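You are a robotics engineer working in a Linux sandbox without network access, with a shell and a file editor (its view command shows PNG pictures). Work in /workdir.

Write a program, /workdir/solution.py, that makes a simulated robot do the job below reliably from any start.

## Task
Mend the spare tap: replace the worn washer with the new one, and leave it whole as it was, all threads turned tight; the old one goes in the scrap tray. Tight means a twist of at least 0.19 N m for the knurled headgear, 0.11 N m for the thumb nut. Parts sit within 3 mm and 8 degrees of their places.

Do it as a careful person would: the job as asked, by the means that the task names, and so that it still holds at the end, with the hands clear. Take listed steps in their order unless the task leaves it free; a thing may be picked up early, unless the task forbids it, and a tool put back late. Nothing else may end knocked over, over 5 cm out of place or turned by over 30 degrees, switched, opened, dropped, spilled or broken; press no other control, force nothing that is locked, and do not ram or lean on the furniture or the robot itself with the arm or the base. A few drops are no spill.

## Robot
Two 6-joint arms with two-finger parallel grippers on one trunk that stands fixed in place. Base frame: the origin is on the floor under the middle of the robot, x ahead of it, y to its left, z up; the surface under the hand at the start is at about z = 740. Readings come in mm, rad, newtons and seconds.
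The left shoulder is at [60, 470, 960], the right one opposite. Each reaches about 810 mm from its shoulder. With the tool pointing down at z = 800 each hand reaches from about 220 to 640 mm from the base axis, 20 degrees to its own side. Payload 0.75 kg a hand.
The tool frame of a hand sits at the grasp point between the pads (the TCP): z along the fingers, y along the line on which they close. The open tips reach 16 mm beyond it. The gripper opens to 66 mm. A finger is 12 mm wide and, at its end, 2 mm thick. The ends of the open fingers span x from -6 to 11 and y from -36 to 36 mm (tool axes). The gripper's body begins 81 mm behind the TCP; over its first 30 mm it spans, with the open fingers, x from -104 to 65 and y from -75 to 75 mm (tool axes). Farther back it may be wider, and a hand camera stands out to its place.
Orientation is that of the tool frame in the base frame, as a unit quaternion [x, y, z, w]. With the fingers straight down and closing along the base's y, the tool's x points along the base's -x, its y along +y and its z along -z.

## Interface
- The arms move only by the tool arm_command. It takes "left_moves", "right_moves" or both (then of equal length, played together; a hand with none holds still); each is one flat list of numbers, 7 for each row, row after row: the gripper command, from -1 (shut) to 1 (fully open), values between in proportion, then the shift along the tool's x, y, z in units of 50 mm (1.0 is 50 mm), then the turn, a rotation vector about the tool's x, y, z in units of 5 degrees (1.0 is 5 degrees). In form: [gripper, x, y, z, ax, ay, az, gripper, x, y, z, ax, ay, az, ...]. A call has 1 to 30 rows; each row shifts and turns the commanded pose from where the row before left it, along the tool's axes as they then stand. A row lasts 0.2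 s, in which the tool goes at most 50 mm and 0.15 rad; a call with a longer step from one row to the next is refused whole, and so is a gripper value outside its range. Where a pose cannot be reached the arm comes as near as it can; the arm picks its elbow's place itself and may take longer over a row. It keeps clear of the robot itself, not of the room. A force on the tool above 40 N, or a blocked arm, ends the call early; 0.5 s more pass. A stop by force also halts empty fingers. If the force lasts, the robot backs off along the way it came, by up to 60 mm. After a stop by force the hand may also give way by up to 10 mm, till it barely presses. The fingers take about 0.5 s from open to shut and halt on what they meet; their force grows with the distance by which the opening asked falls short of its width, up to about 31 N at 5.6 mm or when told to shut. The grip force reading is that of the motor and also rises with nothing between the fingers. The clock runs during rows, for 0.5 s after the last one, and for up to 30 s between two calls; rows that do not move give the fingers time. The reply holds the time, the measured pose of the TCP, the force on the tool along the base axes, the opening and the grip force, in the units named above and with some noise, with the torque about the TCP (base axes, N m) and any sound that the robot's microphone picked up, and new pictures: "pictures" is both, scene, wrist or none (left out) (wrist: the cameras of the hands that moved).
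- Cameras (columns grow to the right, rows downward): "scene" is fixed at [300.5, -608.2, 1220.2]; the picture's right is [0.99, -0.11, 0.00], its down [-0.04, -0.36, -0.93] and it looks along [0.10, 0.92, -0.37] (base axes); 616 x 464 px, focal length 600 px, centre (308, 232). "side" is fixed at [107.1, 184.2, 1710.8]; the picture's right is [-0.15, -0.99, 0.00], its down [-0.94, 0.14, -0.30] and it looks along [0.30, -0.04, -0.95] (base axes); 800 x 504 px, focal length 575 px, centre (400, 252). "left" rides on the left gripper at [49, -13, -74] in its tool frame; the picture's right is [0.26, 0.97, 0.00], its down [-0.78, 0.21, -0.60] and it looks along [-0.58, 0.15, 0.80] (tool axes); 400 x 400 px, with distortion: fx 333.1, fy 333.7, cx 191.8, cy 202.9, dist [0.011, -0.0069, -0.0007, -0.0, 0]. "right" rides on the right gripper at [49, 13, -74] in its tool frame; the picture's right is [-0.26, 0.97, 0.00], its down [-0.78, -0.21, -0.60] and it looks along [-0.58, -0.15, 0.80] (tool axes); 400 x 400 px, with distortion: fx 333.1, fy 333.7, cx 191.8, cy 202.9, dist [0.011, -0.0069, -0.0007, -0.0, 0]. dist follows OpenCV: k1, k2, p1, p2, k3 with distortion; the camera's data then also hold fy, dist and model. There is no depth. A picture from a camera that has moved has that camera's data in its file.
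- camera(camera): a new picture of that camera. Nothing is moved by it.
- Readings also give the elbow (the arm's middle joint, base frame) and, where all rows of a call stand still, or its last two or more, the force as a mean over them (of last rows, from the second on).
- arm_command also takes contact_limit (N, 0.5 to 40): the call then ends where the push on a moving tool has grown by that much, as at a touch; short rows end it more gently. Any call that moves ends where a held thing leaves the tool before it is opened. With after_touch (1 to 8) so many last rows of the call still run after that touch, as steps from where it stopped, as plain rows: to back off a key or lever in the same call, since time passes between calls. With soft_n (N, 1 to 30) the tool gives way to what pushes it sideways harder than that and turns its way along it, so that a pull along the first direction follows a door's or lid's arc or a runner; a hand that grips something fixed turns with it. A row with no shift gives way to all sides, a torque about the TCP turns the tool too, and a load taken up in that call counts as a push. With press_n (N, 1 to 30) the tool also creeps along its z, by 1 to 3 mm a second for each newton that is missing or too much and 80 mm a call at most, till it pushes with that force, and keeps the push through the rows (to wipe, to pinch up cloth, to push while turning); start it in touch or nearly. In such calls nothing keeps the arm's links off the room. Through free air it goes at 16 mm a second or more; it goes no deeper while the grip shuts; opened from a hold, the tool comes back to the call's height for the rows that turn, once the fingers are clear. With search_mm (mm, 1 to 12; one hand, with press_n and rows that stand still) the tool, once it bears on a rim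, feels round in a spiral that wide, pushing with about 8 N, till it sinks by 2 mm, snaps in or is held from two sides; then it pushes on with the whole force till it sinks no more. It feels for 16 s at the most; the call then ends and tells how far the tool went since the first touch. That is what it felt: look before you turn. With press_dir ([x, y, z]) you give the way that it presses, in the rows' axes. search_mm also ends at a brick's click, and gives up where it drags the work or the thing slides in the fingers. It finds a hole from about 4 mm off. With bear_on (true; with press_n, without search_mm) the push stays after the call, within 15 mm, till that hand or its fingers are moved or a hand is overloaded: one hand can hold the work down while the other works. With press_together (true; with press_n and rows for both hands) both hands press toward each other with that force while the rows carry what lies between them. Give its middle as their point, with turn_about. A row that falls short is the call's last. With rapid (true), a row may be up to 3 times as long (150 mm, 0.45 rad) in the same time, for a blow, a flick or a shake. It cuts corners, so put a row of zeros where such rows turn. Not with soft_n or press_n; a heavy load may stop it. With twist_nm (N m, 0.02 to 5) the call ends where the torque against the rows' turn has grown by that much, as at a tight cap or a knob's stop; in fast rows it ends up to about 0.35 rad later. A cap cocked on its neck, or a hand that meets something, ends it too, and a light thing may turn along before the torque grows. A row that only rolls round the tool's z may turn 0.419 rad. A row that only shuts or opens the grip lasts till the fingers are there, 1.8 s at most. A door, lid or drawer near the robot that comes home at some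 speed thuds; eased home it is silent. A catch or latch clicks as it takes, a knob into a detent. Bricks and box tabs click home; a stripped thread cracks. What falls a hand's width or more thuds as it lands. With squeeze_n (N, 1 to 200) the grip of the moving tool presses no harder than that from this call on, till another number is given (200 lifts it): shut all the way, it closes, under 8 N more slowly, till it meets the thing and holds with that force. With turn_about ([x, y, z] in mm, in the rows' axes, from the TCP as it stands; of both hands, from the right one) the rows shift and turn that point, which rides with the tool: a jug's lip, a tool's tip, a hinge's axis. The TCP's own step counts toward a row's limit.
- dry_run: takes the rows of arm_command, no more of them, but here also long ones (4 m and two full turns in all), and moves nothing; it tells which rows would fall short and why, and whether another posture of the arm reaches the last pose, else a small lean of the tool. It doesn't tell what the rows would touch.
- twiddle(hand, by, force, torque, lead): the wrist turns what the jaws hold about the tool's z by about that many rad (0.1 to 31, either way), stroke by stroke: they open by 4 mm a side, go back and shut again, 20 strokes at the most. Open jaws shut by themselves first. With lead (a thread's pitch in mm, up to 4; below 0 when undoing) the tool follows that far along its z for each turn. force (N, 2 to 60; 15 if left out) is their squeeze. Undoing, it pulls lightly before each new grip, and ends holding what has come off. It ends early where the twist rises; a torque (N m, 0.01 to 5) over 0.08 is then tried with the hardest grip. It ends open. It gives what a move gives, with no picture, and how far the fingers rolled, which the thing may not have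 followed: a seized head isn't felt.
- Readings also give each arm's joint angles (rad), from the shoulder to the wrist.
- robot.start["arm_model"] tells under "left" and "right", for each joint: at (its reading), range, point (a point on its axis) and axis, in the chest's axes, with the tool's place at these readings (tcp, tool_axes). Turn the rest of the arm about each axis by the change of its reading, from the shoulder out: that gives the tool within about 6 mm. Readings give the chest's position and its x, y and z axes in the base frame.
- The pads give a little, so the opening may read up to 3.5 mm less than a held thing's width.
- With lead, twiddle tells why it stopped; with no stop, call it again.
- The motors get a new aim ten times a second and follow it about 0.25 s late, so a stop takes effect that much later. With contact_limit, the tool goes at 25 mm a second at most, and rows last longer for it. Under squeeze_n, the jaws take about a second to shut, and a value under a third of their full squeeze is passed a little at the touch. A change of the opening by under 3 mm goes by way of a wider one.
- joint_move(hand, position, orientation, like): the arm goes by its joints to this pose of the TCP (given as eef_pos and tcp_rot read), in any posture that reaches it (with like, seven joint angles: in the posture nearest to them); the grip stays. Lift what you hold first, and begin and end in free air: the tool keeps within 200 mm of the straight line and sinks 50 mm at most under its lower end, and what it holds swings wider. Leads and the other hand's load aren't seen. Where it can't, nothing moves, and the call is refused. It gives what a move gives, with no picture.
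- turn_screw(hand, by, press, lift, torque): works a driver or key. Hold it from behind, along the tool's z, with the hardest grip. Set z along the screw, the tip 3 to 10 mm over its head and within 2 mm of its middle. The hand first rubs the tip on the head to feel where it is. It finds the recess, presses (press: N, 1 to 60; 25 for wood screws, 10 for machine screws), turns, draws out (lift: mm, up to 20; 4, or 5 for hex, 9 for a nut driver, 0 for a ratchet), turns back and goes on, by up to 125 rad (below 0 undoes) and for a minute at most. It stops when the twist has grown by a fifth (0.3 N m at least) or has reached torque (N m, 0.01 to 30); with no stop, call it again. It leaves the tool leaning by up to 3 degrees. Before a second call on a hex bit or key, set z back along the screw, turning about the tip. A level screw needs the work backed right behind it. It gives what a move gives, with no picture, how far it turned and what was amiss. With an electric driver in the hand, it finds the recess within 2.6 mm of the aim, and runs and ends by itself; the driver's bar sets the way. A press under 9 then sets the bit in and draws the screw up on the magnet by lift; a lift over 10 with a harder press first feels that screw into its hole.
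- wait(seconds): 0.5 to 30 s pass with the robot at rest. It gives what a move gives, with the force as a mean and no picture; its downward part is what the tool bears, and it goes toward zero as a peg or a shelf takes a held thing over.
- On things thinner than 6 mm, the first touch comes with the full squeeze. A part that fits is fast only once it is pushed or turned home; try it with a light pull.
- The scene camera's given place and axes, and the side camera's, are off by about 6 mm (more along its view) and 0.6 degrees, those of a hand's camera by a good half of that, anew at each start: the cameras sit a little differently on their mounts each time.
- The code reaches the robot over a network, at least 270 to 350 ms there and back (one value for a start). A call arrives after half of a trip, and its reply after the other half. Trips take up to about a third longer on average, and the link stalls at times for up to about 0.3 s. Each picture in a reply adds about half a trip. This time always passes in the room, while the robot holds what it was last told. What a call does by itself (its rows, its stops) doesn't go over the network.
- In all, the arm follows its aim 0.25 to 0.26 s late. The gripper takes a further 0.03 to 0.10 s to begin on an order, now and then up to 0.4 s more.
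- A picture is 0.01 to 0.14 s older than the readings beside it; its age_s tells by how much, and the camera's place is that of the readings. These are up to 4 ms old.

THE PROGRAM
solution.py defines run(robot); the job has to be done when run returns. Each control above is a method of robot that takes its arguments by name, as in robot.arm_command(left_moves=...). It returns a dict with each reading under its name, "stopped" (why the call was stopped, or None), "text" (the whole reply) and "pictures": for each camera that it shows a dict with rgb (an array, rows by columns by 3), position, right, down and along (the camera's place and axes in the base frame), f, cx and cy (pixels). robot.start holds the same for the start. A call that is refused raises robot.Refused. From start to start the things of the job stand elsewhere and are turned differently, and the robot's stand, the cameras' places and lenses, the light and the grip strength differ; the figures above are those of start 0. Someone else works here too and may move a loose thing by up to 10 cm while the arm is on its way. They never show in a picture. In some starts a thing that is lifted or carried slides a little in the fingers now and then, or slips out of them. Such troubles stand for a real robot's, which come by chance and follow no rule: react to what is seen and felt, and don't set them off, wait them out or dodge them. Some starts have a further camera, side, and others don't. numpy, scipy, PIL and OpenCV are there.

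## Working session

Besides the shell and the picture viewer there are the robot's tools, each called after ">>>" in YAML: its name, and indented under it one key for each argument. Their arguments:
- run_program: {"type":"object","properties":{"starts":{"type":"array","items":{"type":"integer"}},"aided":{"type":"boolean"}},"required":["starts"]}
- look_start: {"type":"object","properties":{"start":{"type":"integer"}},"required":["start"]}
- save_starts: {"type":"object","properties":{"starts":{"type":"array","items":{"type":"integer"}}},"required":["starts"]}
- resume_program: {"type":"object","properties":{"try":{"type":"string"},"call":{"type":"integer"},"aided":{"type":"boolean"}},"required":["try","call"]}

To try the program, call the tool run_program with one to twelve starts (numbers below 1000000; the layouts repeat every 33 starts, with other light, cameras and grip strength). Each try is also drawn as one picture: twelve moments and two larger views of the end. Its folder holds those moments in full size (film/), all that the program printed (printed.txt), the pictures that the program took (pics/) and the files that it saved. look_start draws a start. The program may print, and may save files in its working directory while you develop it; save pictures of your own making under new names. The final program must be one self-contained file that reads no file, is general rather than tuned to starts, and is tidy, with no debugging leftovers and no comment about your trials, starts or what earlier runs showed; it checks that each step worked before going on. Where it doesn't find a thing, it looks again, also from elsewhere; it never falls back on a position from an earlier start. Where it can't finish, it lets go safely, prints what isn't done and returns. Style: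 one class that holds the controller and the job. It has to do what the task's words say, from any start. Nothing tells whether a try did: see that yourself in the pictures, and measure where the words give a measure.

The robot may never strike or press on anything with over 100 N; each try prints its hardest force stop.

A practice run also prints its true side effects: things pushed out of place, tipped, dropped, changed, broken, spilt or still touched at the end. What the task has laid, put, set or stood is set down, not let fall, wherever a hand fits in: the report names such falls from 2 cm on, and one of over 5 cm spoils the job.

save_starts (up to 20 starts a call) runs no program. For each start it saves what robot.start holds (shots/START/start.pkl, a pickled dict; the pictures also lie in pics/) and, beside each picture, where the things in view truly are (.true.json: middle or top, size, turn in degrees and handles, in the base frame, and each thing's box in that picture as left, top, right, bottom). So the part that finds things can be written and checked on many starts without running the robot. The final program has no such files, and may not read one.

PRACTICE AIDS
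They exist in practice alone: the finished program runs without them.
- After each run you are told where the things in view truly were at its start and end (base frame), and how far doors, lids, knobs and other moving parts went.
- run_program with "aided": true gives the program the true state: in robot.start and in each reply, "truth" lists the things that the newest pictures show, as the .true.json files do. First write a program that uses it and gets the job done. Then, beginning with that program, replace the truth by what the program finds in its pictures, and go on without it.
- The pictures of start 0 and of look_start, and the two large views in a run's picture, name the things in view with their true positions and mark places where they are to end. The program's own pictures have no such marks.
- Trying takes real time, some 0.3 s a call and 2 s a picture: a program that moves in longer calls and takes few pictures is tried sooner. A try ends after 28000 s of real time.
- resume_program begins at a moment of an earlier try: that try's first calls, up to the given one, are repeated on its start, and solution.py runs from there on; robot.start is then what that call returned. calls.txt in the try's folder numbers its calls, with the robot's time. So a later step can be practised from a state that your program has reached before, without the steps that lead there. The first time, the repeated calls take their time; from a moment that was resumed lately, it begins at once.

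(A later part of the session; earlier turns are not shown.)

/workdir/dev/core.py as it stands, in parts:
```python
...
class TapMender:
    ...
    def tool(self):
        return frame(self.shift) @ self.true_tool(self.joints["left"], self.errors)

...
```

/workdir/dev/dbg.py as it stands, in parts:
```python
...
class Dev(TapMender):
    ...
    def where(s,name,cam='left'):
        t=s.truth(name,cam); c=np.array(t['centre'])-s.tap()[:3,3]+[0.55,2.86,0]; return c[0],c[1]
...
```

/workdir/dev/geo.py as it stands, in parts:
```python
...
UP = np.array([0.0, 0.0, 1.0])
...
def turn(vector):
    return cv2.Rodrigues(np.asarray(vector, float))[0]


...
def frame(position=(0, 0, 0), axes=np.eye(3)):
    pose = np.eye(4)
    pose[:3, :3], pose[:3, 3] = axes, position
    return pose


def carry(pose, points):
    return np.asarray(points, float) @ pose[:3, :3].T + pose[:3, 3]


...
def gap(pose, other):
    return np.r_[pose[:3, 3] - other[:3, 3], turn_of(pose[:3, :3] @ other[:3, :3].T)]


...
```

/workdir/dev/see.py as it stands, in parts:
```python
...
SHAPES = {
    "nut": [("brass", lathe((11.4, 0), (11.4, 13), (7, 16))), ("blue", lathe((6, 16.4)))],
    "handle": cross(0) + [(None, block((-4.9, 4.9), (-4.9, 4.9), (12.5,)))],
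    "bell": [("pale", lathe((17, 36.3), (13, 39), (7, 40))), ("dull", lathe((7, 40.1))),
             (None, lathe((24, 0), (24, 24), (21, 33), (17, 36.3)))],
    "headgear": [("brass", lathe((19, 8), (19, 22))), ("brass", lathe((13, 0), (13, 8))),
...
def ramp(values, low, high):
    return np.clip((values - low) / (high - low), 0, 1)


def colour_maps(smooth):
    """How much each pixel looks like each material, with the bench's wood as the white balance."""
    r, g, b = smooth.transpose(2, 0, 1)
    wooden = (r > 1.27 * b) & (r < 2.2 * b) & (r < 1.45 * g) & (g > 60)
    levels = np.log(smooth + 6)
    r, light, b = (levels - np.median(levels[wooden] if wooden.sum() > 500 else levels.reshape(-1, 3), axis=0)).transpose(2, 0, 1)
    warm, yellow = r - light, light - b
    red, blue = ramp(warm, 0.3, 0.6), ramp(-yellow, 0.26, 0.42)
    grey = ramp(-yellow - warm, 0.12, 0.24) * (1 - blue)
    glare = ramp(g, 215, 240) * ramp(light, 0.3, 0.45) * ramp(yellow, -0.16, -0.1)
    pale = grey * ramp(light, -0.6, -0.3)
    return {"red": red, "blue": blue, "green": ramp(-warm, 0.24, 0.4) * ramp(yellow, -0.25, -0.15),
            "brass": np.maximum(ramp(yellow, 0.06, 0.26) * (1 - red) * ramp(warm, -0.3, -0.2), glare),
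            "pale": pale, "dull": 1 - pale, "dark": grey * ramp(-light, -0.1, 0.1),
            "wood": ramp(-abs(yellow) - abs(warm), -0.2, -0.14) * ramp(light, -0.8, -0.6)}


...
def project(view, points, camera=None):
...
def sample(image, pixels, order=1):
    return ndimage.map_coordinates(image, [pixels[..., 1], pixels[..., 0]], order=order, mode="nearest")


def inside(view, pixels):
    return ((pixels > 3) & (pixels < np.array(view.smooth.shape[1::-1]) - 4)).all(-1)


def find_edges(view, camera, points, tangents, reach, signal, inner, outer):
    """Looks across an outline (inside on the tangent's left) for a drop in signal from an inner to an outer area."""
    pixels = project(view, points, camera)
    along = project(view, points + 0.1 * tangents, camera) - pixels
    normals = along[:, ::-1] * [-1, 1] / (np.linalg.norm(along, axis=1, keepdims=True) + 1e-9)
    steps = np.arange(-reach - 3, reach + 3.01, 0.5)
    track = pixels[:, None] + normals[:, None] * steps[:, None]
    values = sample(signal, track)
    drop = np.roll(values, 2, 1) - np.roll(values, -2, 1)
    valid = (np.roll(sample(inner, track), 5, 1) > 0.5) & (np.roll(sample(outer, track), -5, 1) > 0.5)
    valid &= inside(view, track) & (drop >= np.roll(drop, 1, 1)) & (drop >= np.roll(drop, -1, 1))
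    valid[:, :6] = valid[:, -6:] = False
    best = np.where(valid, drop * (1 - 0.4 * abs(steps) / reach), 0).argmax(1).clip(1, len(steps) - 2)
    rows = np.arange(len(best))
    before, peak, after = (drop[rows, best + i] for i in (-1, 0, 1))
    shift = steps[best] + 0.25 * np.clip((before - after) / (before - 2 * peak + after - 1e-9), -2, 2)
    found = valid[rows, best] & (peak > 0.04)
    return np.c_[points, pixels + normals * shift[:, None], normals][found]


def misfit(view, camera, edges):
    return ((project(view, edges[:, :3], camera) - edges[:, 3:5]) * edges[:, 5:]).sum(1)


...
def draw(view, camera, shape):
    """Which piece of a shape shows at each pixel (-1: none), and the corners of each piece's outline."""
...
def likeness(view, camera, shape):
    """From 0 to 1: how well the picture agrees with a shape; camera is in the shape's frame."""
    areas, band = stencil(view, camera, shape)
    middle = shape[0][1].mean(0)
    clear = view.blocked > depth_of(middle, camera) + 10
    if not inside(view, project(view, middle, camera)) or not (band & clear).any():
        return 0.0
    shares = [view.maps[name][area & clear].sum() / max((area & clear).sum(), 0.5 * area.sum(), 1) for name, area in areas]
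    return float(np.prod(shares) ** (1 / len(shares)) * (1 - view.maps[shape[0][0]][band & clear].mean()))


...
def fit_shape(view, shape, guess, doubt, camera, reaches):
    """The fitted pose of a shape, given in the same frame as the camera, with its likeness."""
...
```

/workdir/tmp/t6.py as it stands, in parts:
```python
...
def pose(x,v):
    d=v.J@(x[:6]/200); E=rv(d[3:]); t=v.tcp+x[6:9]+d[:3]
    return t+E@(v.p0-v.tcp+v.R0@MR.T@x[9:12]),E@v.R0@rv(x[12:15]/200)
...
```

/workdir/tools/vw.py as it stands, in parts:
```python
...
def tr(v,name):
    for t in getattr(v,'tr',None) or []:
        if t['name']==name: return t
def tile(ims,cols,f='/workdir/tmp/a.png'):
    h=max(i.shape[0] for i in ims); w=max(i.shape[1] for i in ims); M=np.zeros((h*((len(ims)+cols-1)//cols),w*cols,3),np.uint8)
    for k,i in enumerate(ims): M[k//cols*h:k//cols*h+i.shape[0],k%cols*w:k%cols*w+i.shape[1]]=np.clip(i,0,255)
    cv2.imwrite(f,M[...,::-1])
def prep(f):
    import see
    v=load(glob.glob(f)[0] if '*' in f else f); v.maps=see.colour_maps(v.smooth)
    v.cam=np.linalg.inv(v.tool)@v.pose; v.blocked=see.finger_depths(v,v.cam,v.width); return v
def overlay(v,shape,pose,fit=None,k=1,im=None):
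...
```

View /workdir/tmp/a.png

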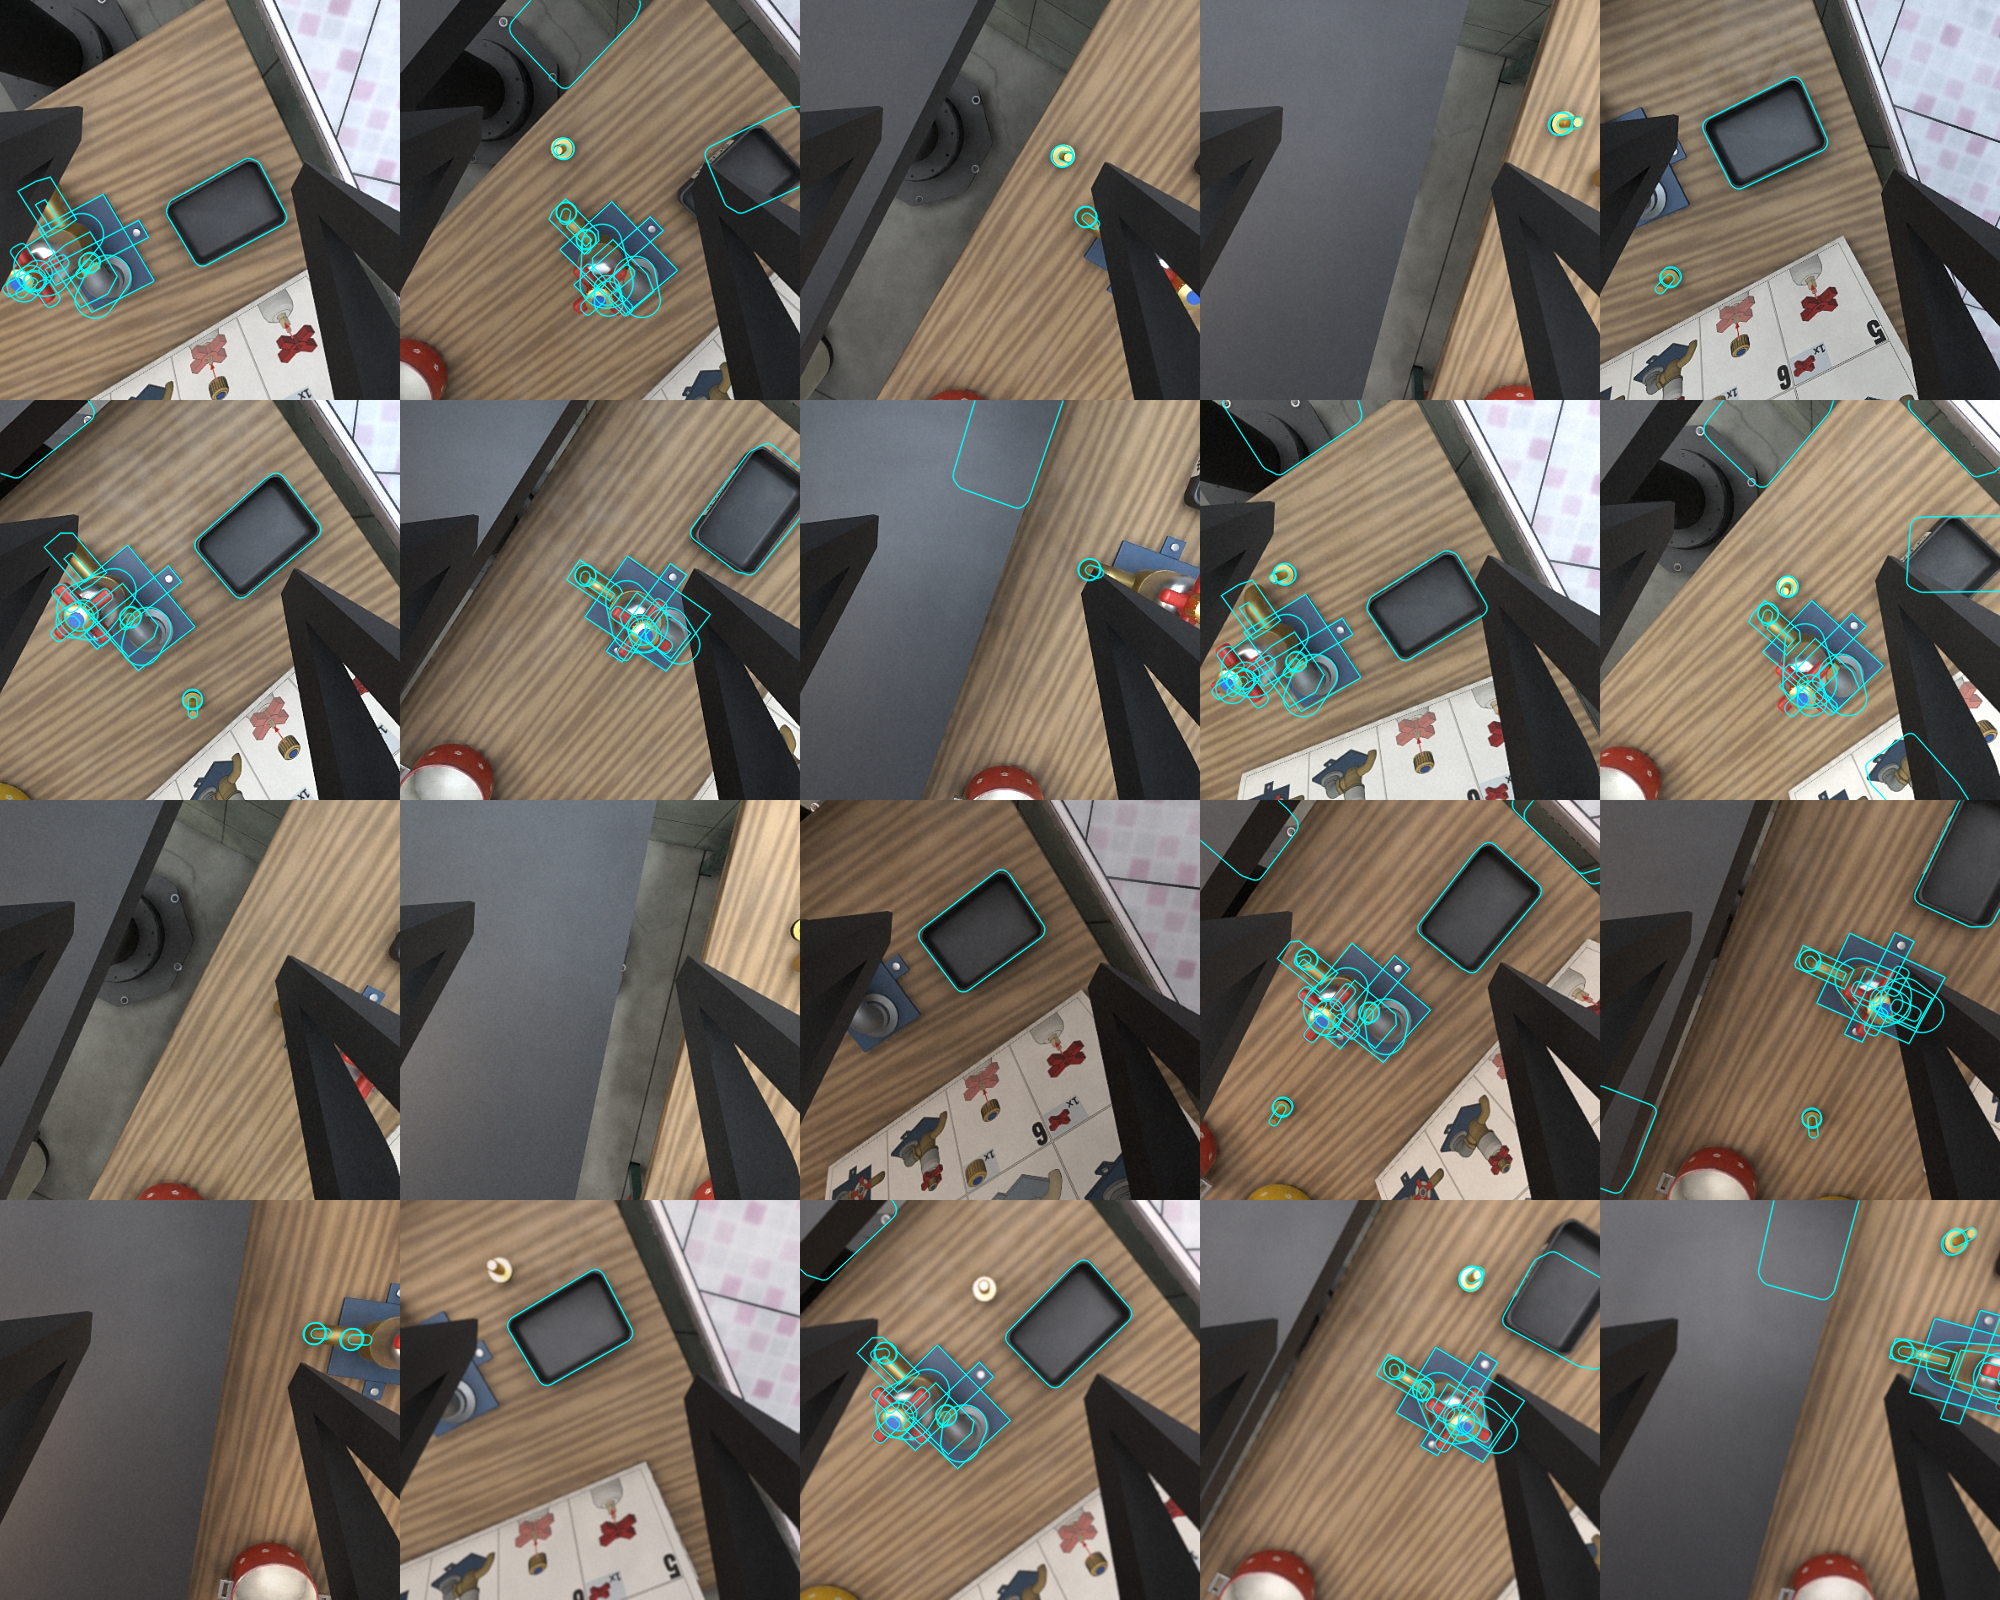

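```bash
cd /workdir && python3 - <<'E'
s=open('dev/see.py').read()
s=s.replace('''    glare = ramp(g, 215, 240) * ramp(light, 0.3, 0.45) * ramp(yellow, -0.16, -0.1)
    pale = grey * ramp(light, -0.6, -0.3)
''','''    pale = grey * ramp(light, -0.6, -0.3)
    glare = ramp(g, 215, 240) * ramp(light, 0.3, 0.45) * np.maximum(ramp(yellow, -0.14, -0.08), ramp(cv2.blur(pale, (61, 61)), 0.25, 0.15))
''')
s=s.replace('''    return float(np.prod(shares) ** (1 / len(shares)) * (1 - view.maps[shape[0][0]][band & clear].mean()))''','''    framed = inside(view, project(view, np.vstack([points for _, points in shape]), camera)).mean()
    return float(np.prod(shares) ** (1 / len(shares)) * (1 - view.maps[shape[0][0]][band & clear].mean()) * framed ** 0.5)''')
s+='''

def screen(view, shape, pose):
    """Counts what lies behind a known thing, and the thing itself, as hidden."""
    covered = cv2.dilate((draw(view, np.linalg.inv(pose) @ view.pose, shape)[0] >= 0).astype(np.uint8), np.ones((7, 7)))
    view.blocked = np.where(covered, 0, view.blocked)
'''
open('dev/see.py','w').write(s)
E
cat > tmp/a.py <<'E'
import sys,time; sys.path.insert(0,'/workdir/tools')
from vw import *
from see import *
N={'nut':'thumb nut','handle':'cross handle','bell':'bell cover','headgear':'knurled headgear','new washer':'new washer','tray':'scrap tray','tap':'thumb nut','worn washer':'worn washer'}
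ims=[]
G={'nut':(0,20.5),'handle':(3,16),'bell':(2,29),'headgear':(0,28),'worn washer':(2.5,41),'new washer':(2.5,41)}
for f,n in (('012*/v*grip*','nut'),('013*/v*grip*','nut'),('014*/v*lift*','nut'),('015*/v027*','nut'),('015*/v029*','nut'),('024*/v083*','nut'),('015*/v035*','handle'),('015*/v037*','handle'),('016*/v039*','handle'),('016*/v040*','handle'),('022*/v081*','handle'),
   ('016*/v046*','bell'),('016*/v048*','bell'),('017*/v050*','bell'),('017*/v056*','headgear'),('017*/v058*','headgear'),('018*/v062*','headgear'),('018*/v064*','headgear'),('020*/v075*','headgear'),('020*/v076*','headgear'),('019*/v071*','worn washer'),('020*/v071*','new washer'),('020*/v072*','new washer')):
    if not glob.glob('runs/'+f+'left.pkl'): continue
    v=prep('runs/'+f+'left.pkl'); dx,dz=G[n]
    R=np.diag([-1.,1,-1])@turn(UP*np.radians(45 if n=='handle' else 0))
    if 'new' in n: R=turn([0,np.radians(12),0])@R
    g=frame(np.array([dx,0,0])-R[:,2]*dz,R); t=time.time()
    r=fit_shape(v,SHAPES[n],g,np.r_[3,0.5,3,0.02,0.1,0.1 if n in('handle','headgear') else 1e-5],v.cam,(14,8,4,2))
    W=np.linalg.inv(v.tap)@v.tool@r.pose; T=tr(v,N[n])
    print(f,n,f'{r.score:.2f}',r.fit and (r.fit.count,r.fit.share.round(2),r.fit.errors.std().round(2),r.fit.errors.mean().round(2)),'hand',r.pose[:3,3],np.degrees(gap(r.pose,g)[3:]).round(1),'tap',W[:3,3],np.degrees(W[:2,2]).round(1),'true',T and (np.array(T['centre'][:2])-v.tap[:2,3]+[.55,2.86],T['foot_top_z'][0]-740,T['tilt']))
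    ims.append(overlay(v,SHAPES[n],v.tool@r.pose,r.fit))
tile(ims,5)
E
python3 tmp/a.py | sed 's/np.float64//g; s/np.int64//g; s/array//g'
```

```text
012*/v*grip* nut 0.85 ((139), (0.99), (0.73), (0.19)) hand [ 0.26  0.49 19.31] [-0.5 -1.5  0. ] tap [ -0.21  -0.23 137.36] [1.6 0. ] true (([-0., -0.]), 137.0, 0)
014*/v*lift* nut 0.78 ((128), (1.0), (0.71), (0.14)) hand [-0.03  0.03 20.48] [-0.9 -1.4  0. ] tap [ -1.32   2.57 156.82] [ 1.9 -2.2] true (([-1.,  2.]), 155.0, 1)
015*/v027* nut 0.88 ((138), (1.0), (0.57), (0.02)) hand [-0.67 -0.39 20.9 ] [-0.7 -2.   0. ] tap [  1.88  -1.38 192.61] [-2.4  0.5] true (([ 2., -1.]), 191.0, 0)
015*/v029* nut 0.86 ((142), (1.0), (0.79), (0.04)) hand [ 0.55 -0.38 19.56] [-0.3 -1.4  0. ] tap [-68.95 201.22   2.1 ] [-1.5 -0.4] true (([-68., 202.]), 0.0, 0)
024*/v083* nut 0.88 ((141), (0.98), (0.8), (0.1)) hand [ 2.28 -0.43 16.74] [-0.3 -1.6 -0. ] tap [-68.72 202.8    2.53] [-1.5 -0.7] true (([-68., 203.]), 0.0, 0)
015*/v035* handle 0.94 ((231), (0.97), (0.6), (0.03)) hand [ 2.39 -0.23 14.34] [ 0.1  2.2 -0.1] tap [  0.29  -0.42 124.15] [ 1.3 -1.4] true (([-0., -0.]), 124.0, 1)
015*/v037* handle 0.97 ((240), (0.98), (0.56), (0.05)) hand [ 2.34 -0.32 13.8 ] [ 0.   2.2 -0.1] tap [ -0.33  -0.05 159.29] [ 1.5 -1.8] true (([-0., -0.]), 158.0, 1)
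016*/v039* handle 0.97 ((236), (0.98), (0.56), (0.01)) hand [ 2.63  0.13 14.38] [0.4 2.2 0.1] tap [ -2.57   1.84 197.55] [ 2.  -1.3] true (([-3.,  2.]), 197.0, 1)
016*/v040* handle 0.96 ((229), (0.98), (0.49), (-0.11)) hand [ 2.38 -0.14 14.2 ] [0.9 2.2 0.2] tap [-61.53 124.02   2.15] [ 2.5 -1.5] true (([-61., 124.]), 1.0, 2)
022*/v081* handle 0.96 ((224), (1.0), (0.49), (-0.08)) hand [ 2.74 -0.34 17.51] [0.6 1.5 0.3] tap [-60.71 125.75   0.01] [ 1.7 -0.8] true (([-61., 126.]), 0.0, 1)
016*/v046* bell 0.82 ((26), (0.96), (0.53), (0.05)) hand [-2.2   0.05 29.74] [ 0.1 -3.9 -0. ] tap [ 3.33  1.03 77.5 ] [-3.8  0. ] true (([-1.,  1.]), 78.0, 0)
016*/v048* bell 0.68 ((53), (1.0), (0.16), (0.0)) hand [ 0.13 -0.19 30.09] [-0.1 -0.2 -0. ] tap [  1.27   1.01 166.15] [ 0.  -0.3] true (([-0.,  1.]), 167.0, 0)
017*/v050* bell 0.91 ((53), (1.0), (0.21), (0.01)) hand [ 0.37  0.21 30.43] [ 0.2  0.1 -0. ] tap [  37.72 -107.91   -1.28] [0.1 0.2] true (([  37., -108.]), 0.0, 0)
017*/v056* headgear 0.65 ((72), (0.87), (0.75), (0.18)) hand [-2.32  0.13 28.42] [ -0.   -2.2 -13.6] tap [-1.94  0.29 70.52] [ 2.2 -0.3] true (([-0., -0.]), 70.0, 0)
017*/v058* headgear 0.66 ((99), (0.92), (0.81), (-0.07)) hand [ 6.4  -0.39 26.41] [0.5 1.4 1.5] tap [-1.79  1.96 83.62] [ 0.2 -0.2] true (([-2.,  3.]), 80.0, 0)
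018*/v062* headgear 0.85 ((148), (0.94), (0.91), (0.02)) hand [ 1.4   0.44 26.22] [ -0.9  -4.6 -20.1] tap [ -1.74  -1.12 177.66] [-4.2 -1. ] true (([-2., -1.]), 175.0, 0)
018*/v064* headgear 0.92 ((135), (0.89), (0.83), (0.01)) hand [ 0.93 -0.04 27.01] [ -1.   -3.6 -13.2] tap [ -55.58 -100.78    2.37] [-3.6 -0.9] true (([ -56., -100.]), 0.0, 0)
020*/v075* headgear 0.91 ((131), (0.91), (0.83), (-0.09)) hand [-0.45 -0.23 24.09] [ -0.8  -4.7 -16.8] tap [-55.14 -99.21   2.91] [-4.6 -1.3] true (([-55., -99.]), 0.0, 0)
020*/v076* headgear 0.70 ((86), (0.92), (0.85), (-0.03)) hand [-0.29  0.1  24.4 ] [ -1.1  -3.8 -11.2] tap [ -1.02   1.98 103.83] [ 2.5 -3.9] true (([-0.,  2.]), 101.0, 1)
019*/v071* worn washer 0.97 ((55), (0.96), (0.3), (0.0)) hand [ 1.87 -0.96 38.15] [ 0.1 -3.1  0. ] tap [  0.11  -0.38 101.05] [-3.   0.2] true (([-0., -0.]), 99.0, 1)
020*/v071* new washer 0.95 ((81), (0.98), (0.74), (0.01)) hand [10.35 -0.2  33.78] [-1.2 -5.   0. ] tap [116.43 -87.57   4.78] [-4.   2.8] true (([117., -88.]), 1.0, 0)
020*/v072* new washer 0.75 ((83), (0.98), (0.65), (-0.01)) hand [ 9.31  0.15 37.16] [-0.4 -3.2  0. ] tap [  1.61  -2.26 124.55] [-3.4  3.7] true (([-0., -1.]), 123.0, 2)
```

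View /workdir/tmp/a.png

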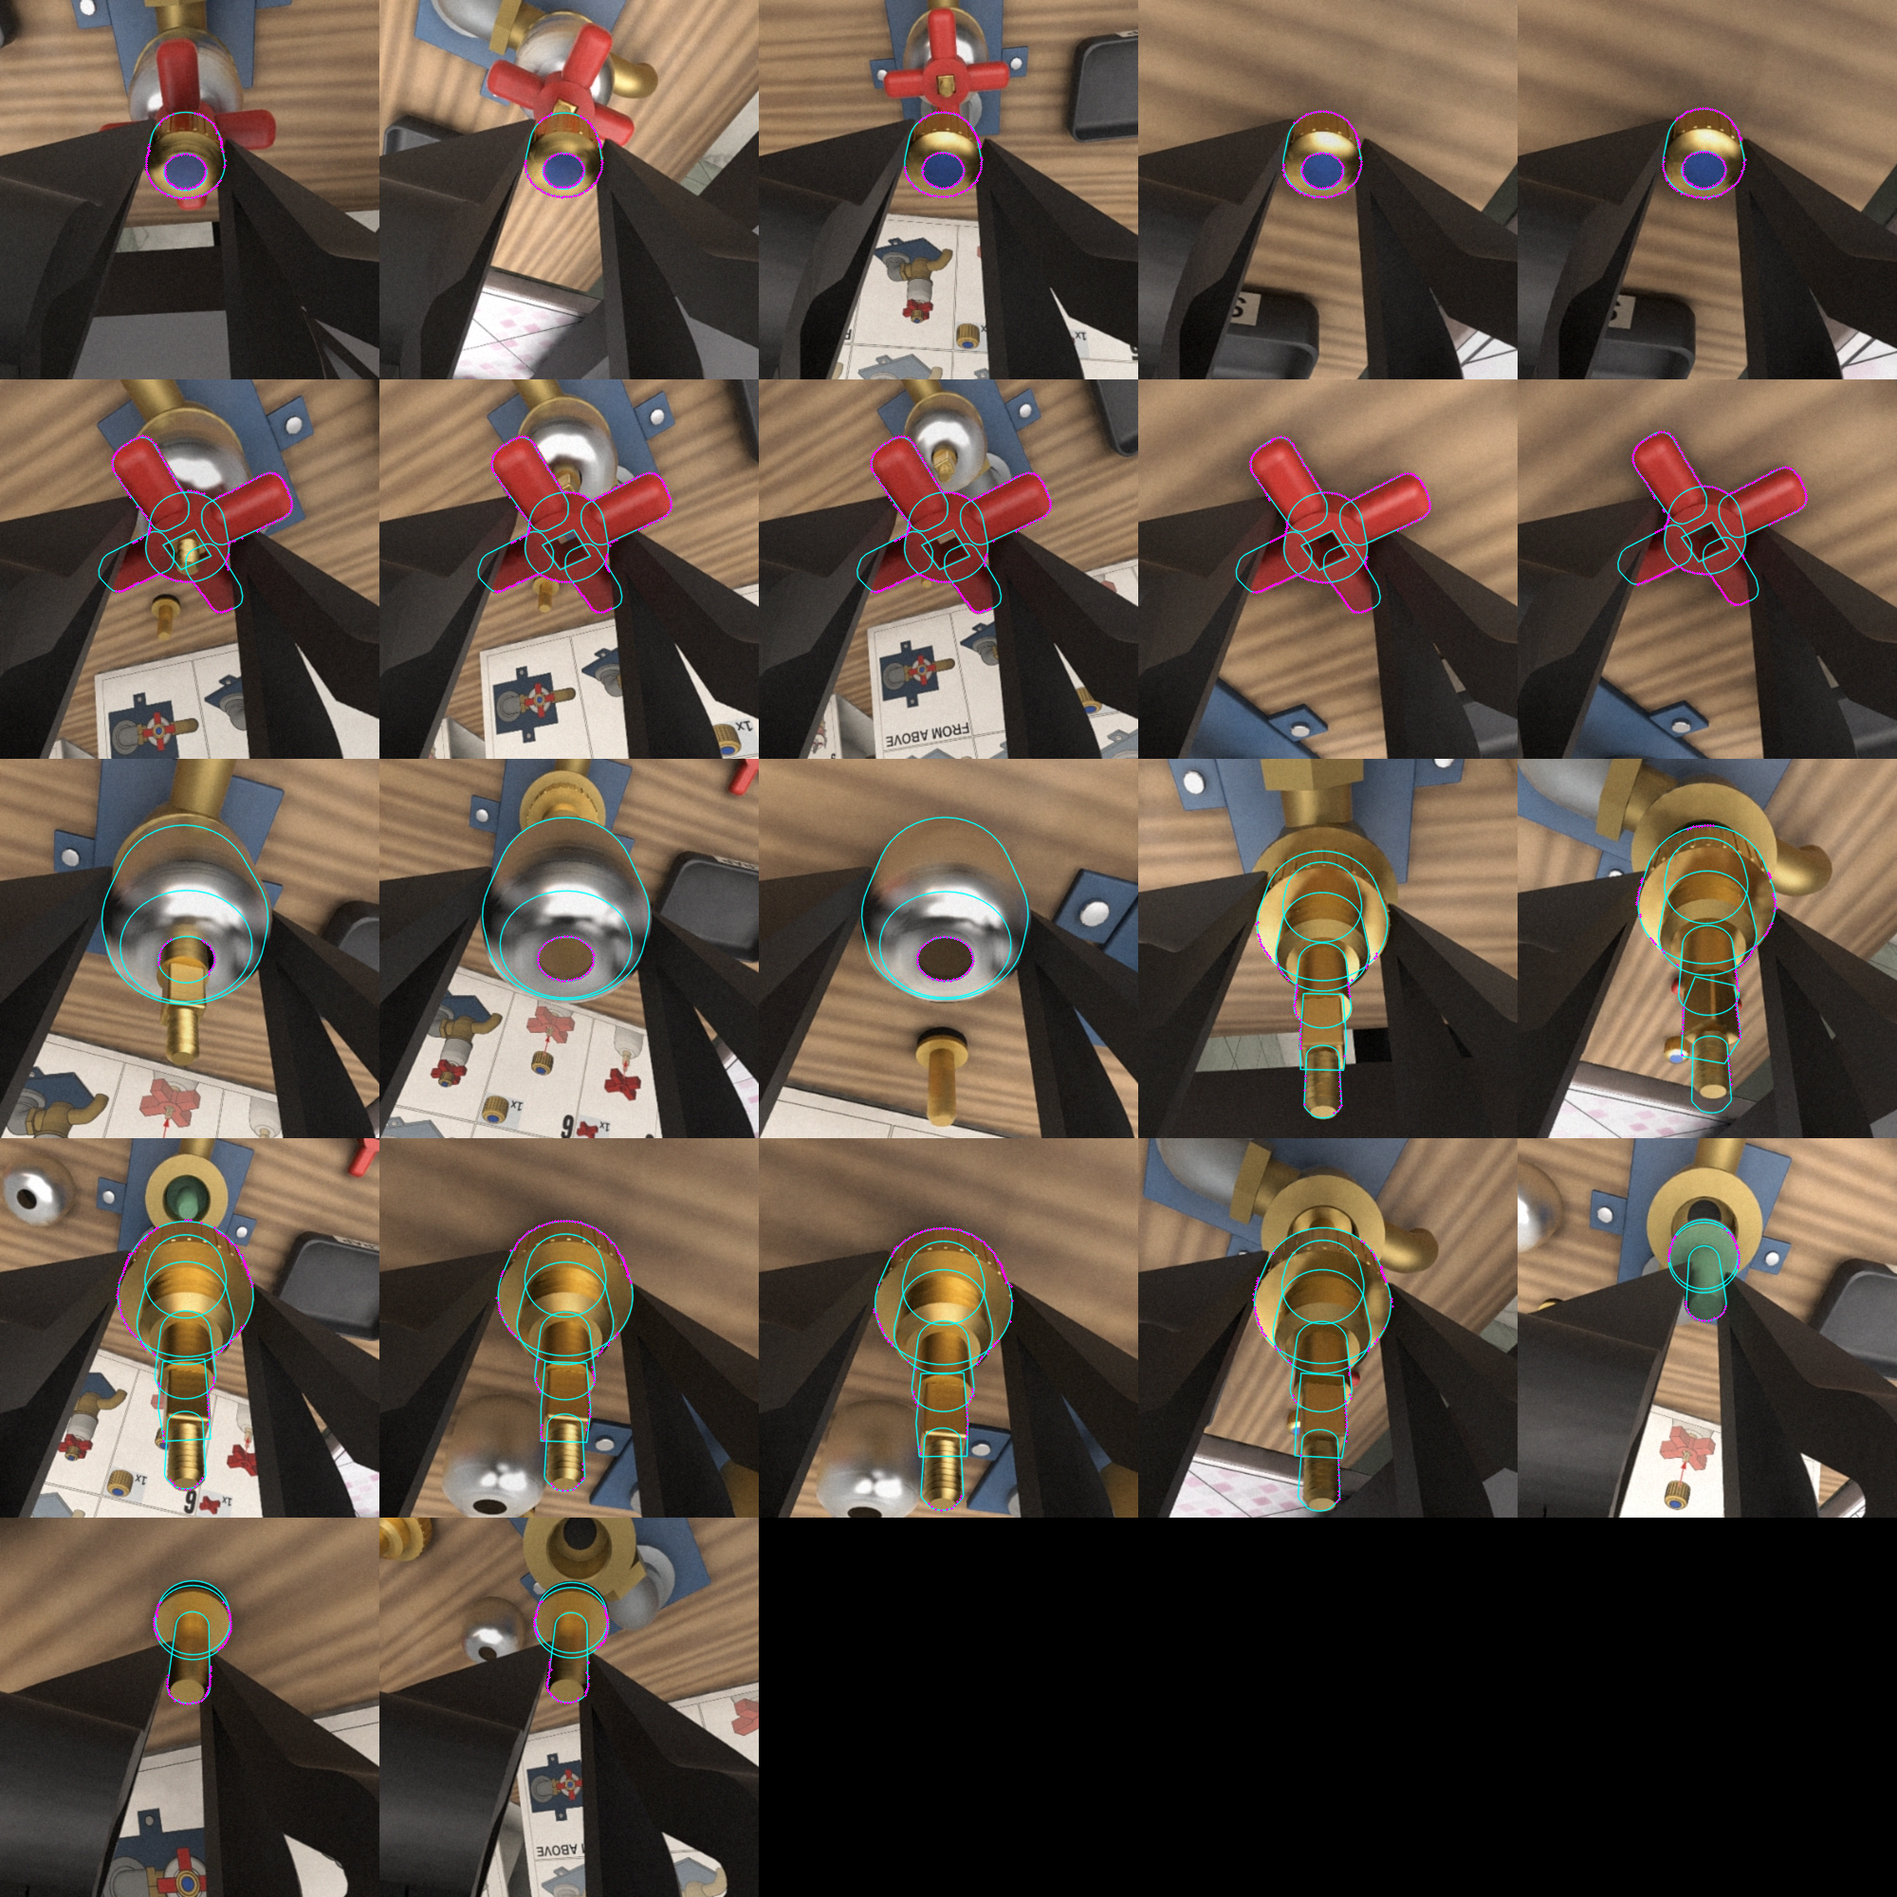

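```bash
cd /workdir && python3 - <<'E'
s=open('dev/see.py').read()
old=s[s.index("    best = np.where(valid, drop * (1"):s.index("def misfit")]
new='''    best = np.where(valid, drop * (1 - 0.4 * abs(steps) / reach), 0).argmax(1)
    rows = np.arange(len(best))
    found = valid[rows, best] & (drop[rows, best] > 0.04)
    change = sum(np.gradient(sample(view.smooth[..., c], track) ** 0.5, axis=1) ** 2 for c in range(3))
    best = (change * (abs(np.arange(len(steps)) - best[:, None]) <= 3)).argmax(1).clip(1, len(steps) - 2)
    before, peak, after = (change[rows, best + i] for i in (-1, 0, 1))
    shift = steps[best] + 0.25 * np.clip((before - after) / (before - 2 * peak + after - 1e-9), -1, 1)
    return np.c_[points, pixels + normals * shift[:, None], normals][found & (peak >= before) & (peak >= after)]


'''
s=s.replace(old,new).replace("track) ** 0.5, axis","track), axis")
open('dev/see.py','w').write(s)
E
cp tmp/a.py tmp/inhand.py; python3 tmp/inhand.py | sed 's/np.float64//g; s/np.int64//g; s/array//g'
cat > tmp/b.py <<'E'
import sys,time; sys.path.insert(0,'/workdir/tools')
from vw import *
from see import *
ims=[]
for f,n,z,xy in (('015*/v029*','nut',0,(-68,202)),('018*/v064*','headgear',0,(-56,-100)),('020*/v071*','new washer',0,(117,-88))):
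    v=prep('runs/'+f+'left.pkl'); g=v.tap@frame([*xy,z],turn(UP*0.1))
    r=fit_shape(v,SHAPES[n],g,np.r_[3,3,1e-3,1e-5,1e-5,.1],v.pose,(8,4,2)); print(r.pose[:3,3]-v.tap[:3,3],r.score)
    im=overlay(v,SHAPES[n],r.pose,r.fit,k=4); c=(project(v,carry(r.pose,[0,0,{'nut':8,'headgear':48,'new washer':20}[n]]))*4).astype(int)
    ims.append(im[max(c[1]-640,0):c[1]+640,c[0]-320:c[0]+320])
tile(ims,3)
E
python3 tmp/b.py
```

```text
012*/v*grip* nut 0.83 ((119), (0.97), (0.77), (-0.01)) hand [ 0.94  0.2  18.55] [-0.2 -1.1  0. ] tap [  0.53  -0.2  138.13] [ 1.1 -0.2] true (([-0., -0.]), 137.0, 0)
014*/v*lift* nut 0.77 ((126), (0.98), (0.68), (0.06)) hand [ 0.83 -0.24 18.9 ] [-0.9 -1.8  0. ] tap [ -0.89   1.74 158.38] [ 2.  -2.7] true (([-1.,  2.]), 155.0, 1)
015*/v027* nut 0.87 ((125), (0.98), (0.62), (0.04)) hand [-0.03 -0.52 20.15] [-0.7 -1.1 -0. ] tap [  1.23  -1.28 193.36] [-1.5  0.2] true (([ 2., -1.]), 191.0, 0)
015*/v029* nut 0.86 ((128), (0.96), (0.64), (0.09)) hand [ 0.42 -0.3  19.43] [-0.5 -2.3 -0. ] tap [-68.82 201.3    2.22] [-2.4 -0.6] true (([-68., 202.]), 0.0, 0)
024*/v083* nut 0.88 ((131), (0.99), (0.62), (0.14)) hand [ 2.14 -0.44 16.79] [-0.4 -2.2 -0. ] tap [-68.59 202.8    2.49] [-2.1 -0.7] true (([-68., 203.]), 0.0, 0)
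015*/v035* handle 0.93 ((212), (0.99), (0.56), (-0.22)) hand [ 2.74 -0.52 13.34] [0.9 1.5 0.3] tap [ -0.17  -0.37 125.15] [ 1.4 -0.3] true (([-0., -0.]), 124.0, 1)
015*/v037* handle 0.95 ((223), (1.0), (0.65), (-0.25)) hand [ 2.66 -0.74 12.92] [1.8 1.7 0.7] tap [ -0.85  -0.12 160.17] [ 2.5 -0.3] true (([-0., -0.]), 158.0, 1)
016*/v039* handle 0.95 ((206), (0.99), (0.61), (-0.28)) hand [ 2.83 -0.05 13.7 ] [0.6 1.7 0.3] tap [ -2.84   1.86 198.23] [ 1.8 -0.8] true (([-3.,  2.]), 197.0, 1)
016*/v040* handle 0.95 ((197), (0.96), (0.59), (-0.21)) hand [ 2.59 -0.24 13.82] [0.9 1.8 0.4] tap [-61.75 124.09   2.54] [ 2.3 -1.2] true (([-61., 124.]), 1.0, 2)
022*/v081* handle 0.95 ((187), (0.97), (0.64), (-0.2)) hand [ 3.02 -0.59 16.9 ] [1.3 1.  0.7] tap [-61.08 125.78   0.62] [1.9 0.1] true (([-61., 126.]), 0.0, 1)
016*/v046* bell 0.82 ((26), (1.0), (0.45), (-0.02)) hand [-0.5  -0.04 29.08] [ 0.  -2.2 -0. ] tap [ 1.62  0.97 78.17] [-2.  -0.1] true (([-1.,  1.]), 78.0, 0)
016*/v048* bell 0.70 ((53), (1.0), (0.27), (0.0)) hand [ 1.36 -0.24 28.71] [-0.4  0.2  0. ] tap [  0.04   0.97 167.54] [ 0.5 -0.6] true (([-0.,  1.]), 167.0, 0)
017*/v050* bell 0.91 ((53), (1.0), (0.12), (0.0)) hand [ 1.24  0.07 29.19] [0.1 0.1 0. ] tap [  36.86 -108.04   -0.05] [0.1 0.1] true (([  37., -108.]), 0.0, 0)
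017*/v056* headgear 0.64 ((67), (0.97), (0.6), (-0.04)) hand [-3.95  0.68 27.87] [-0.7 -3.9 -4. ] tap [-3.65  0.35 71.07] [ 4.  -0.4] true (([-0., -0.]), 70.0, 0)
017*/v058* headgear 0.66 ((87), (0.91), (0.71), (-0.01)) hand [ 6.13 -0.1  26.16] [0.4 1.  7.2] tap [-2.12  2.17 83.88] [ 0.4 -0.6] true (([-2.,  3.]), 80.0, 0)
018*/v062* headgear 0.84 ((99), (0.9), (0.75), (-0.0)) hand [ 2.    0.52 25.92] [ -1.5  -3.3 -11.1] tap [ -2.33  -1.03 177.97] [-3.  -1.2] true (([-2., -1.]), 175.0, 0)
018*/v064* headgear 0.92 ((121), (0.88), (0.88), (0.03)) hand [ 0.99 -0.06 27.5 ] [ -0.8  -2.7 -13.2] tap [ -55.64 -100.8     1.88] [-2.8 -0.6] true (([ -56., -100.]), 0.0, 0)
020*/v075* headgear 0.92 ((130), (0.87), (0.91), (0.04)) hand [-0.36 -0.45 25.57] [ -0.3  -1.9 -11.9] tap [-55.24 -99.43   1.43] [-2.  -0.4] true (([-55., -99.]), 0.0, 0)
020*/v076* headgear 0.69 ((78), (0.95), (0.74), (-0.07)) hand [-0.48  0.17 23.87] [ -1.2  -4.5 -11.4] tap [ -1.12   2.15 104.37] [ 2.8 -4.5] true (([-0.,  2.]), 101.0, 1)
019*/v071* worn washer 0.96 ((47), (1.0), (0.68), (-0.02)) hand [ 2.31 -0.97 36.78] [-0.7 -3.3  0. ] tap [ -0.33  -0.39 102.42] [-3.2 -0.6] true (([-0., -0.]), 99.0, 1)
020*/v071* new washer 0.97 ((62), (1.0), (0.55), (-0.03)) hand [ 9.77 -0.14 35.28] [-1.1 -4.2  0. ] tap [117.04 -88.21   3.42] [-3.4  2.3] true (([117., -88.]), 1.0, 0)
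020*/v072* new washer 0.71 ((60), (0.97), (0.71), (-0.12)) hand [ 9.91  0.01 35.14] [-1.1 -4.4  0. ] tap [  0.83  -1.53 126.37] [-4.6  4.2] true (([-0., -1.]), 123.0, 2)
[-69.77 200.98   0.  ] 0.8546966928866336
[ -54.97 -101.09    0.  ] 0.9073088899296299
[118.52 -88.24   0.  ] 0.9518686542039161
```

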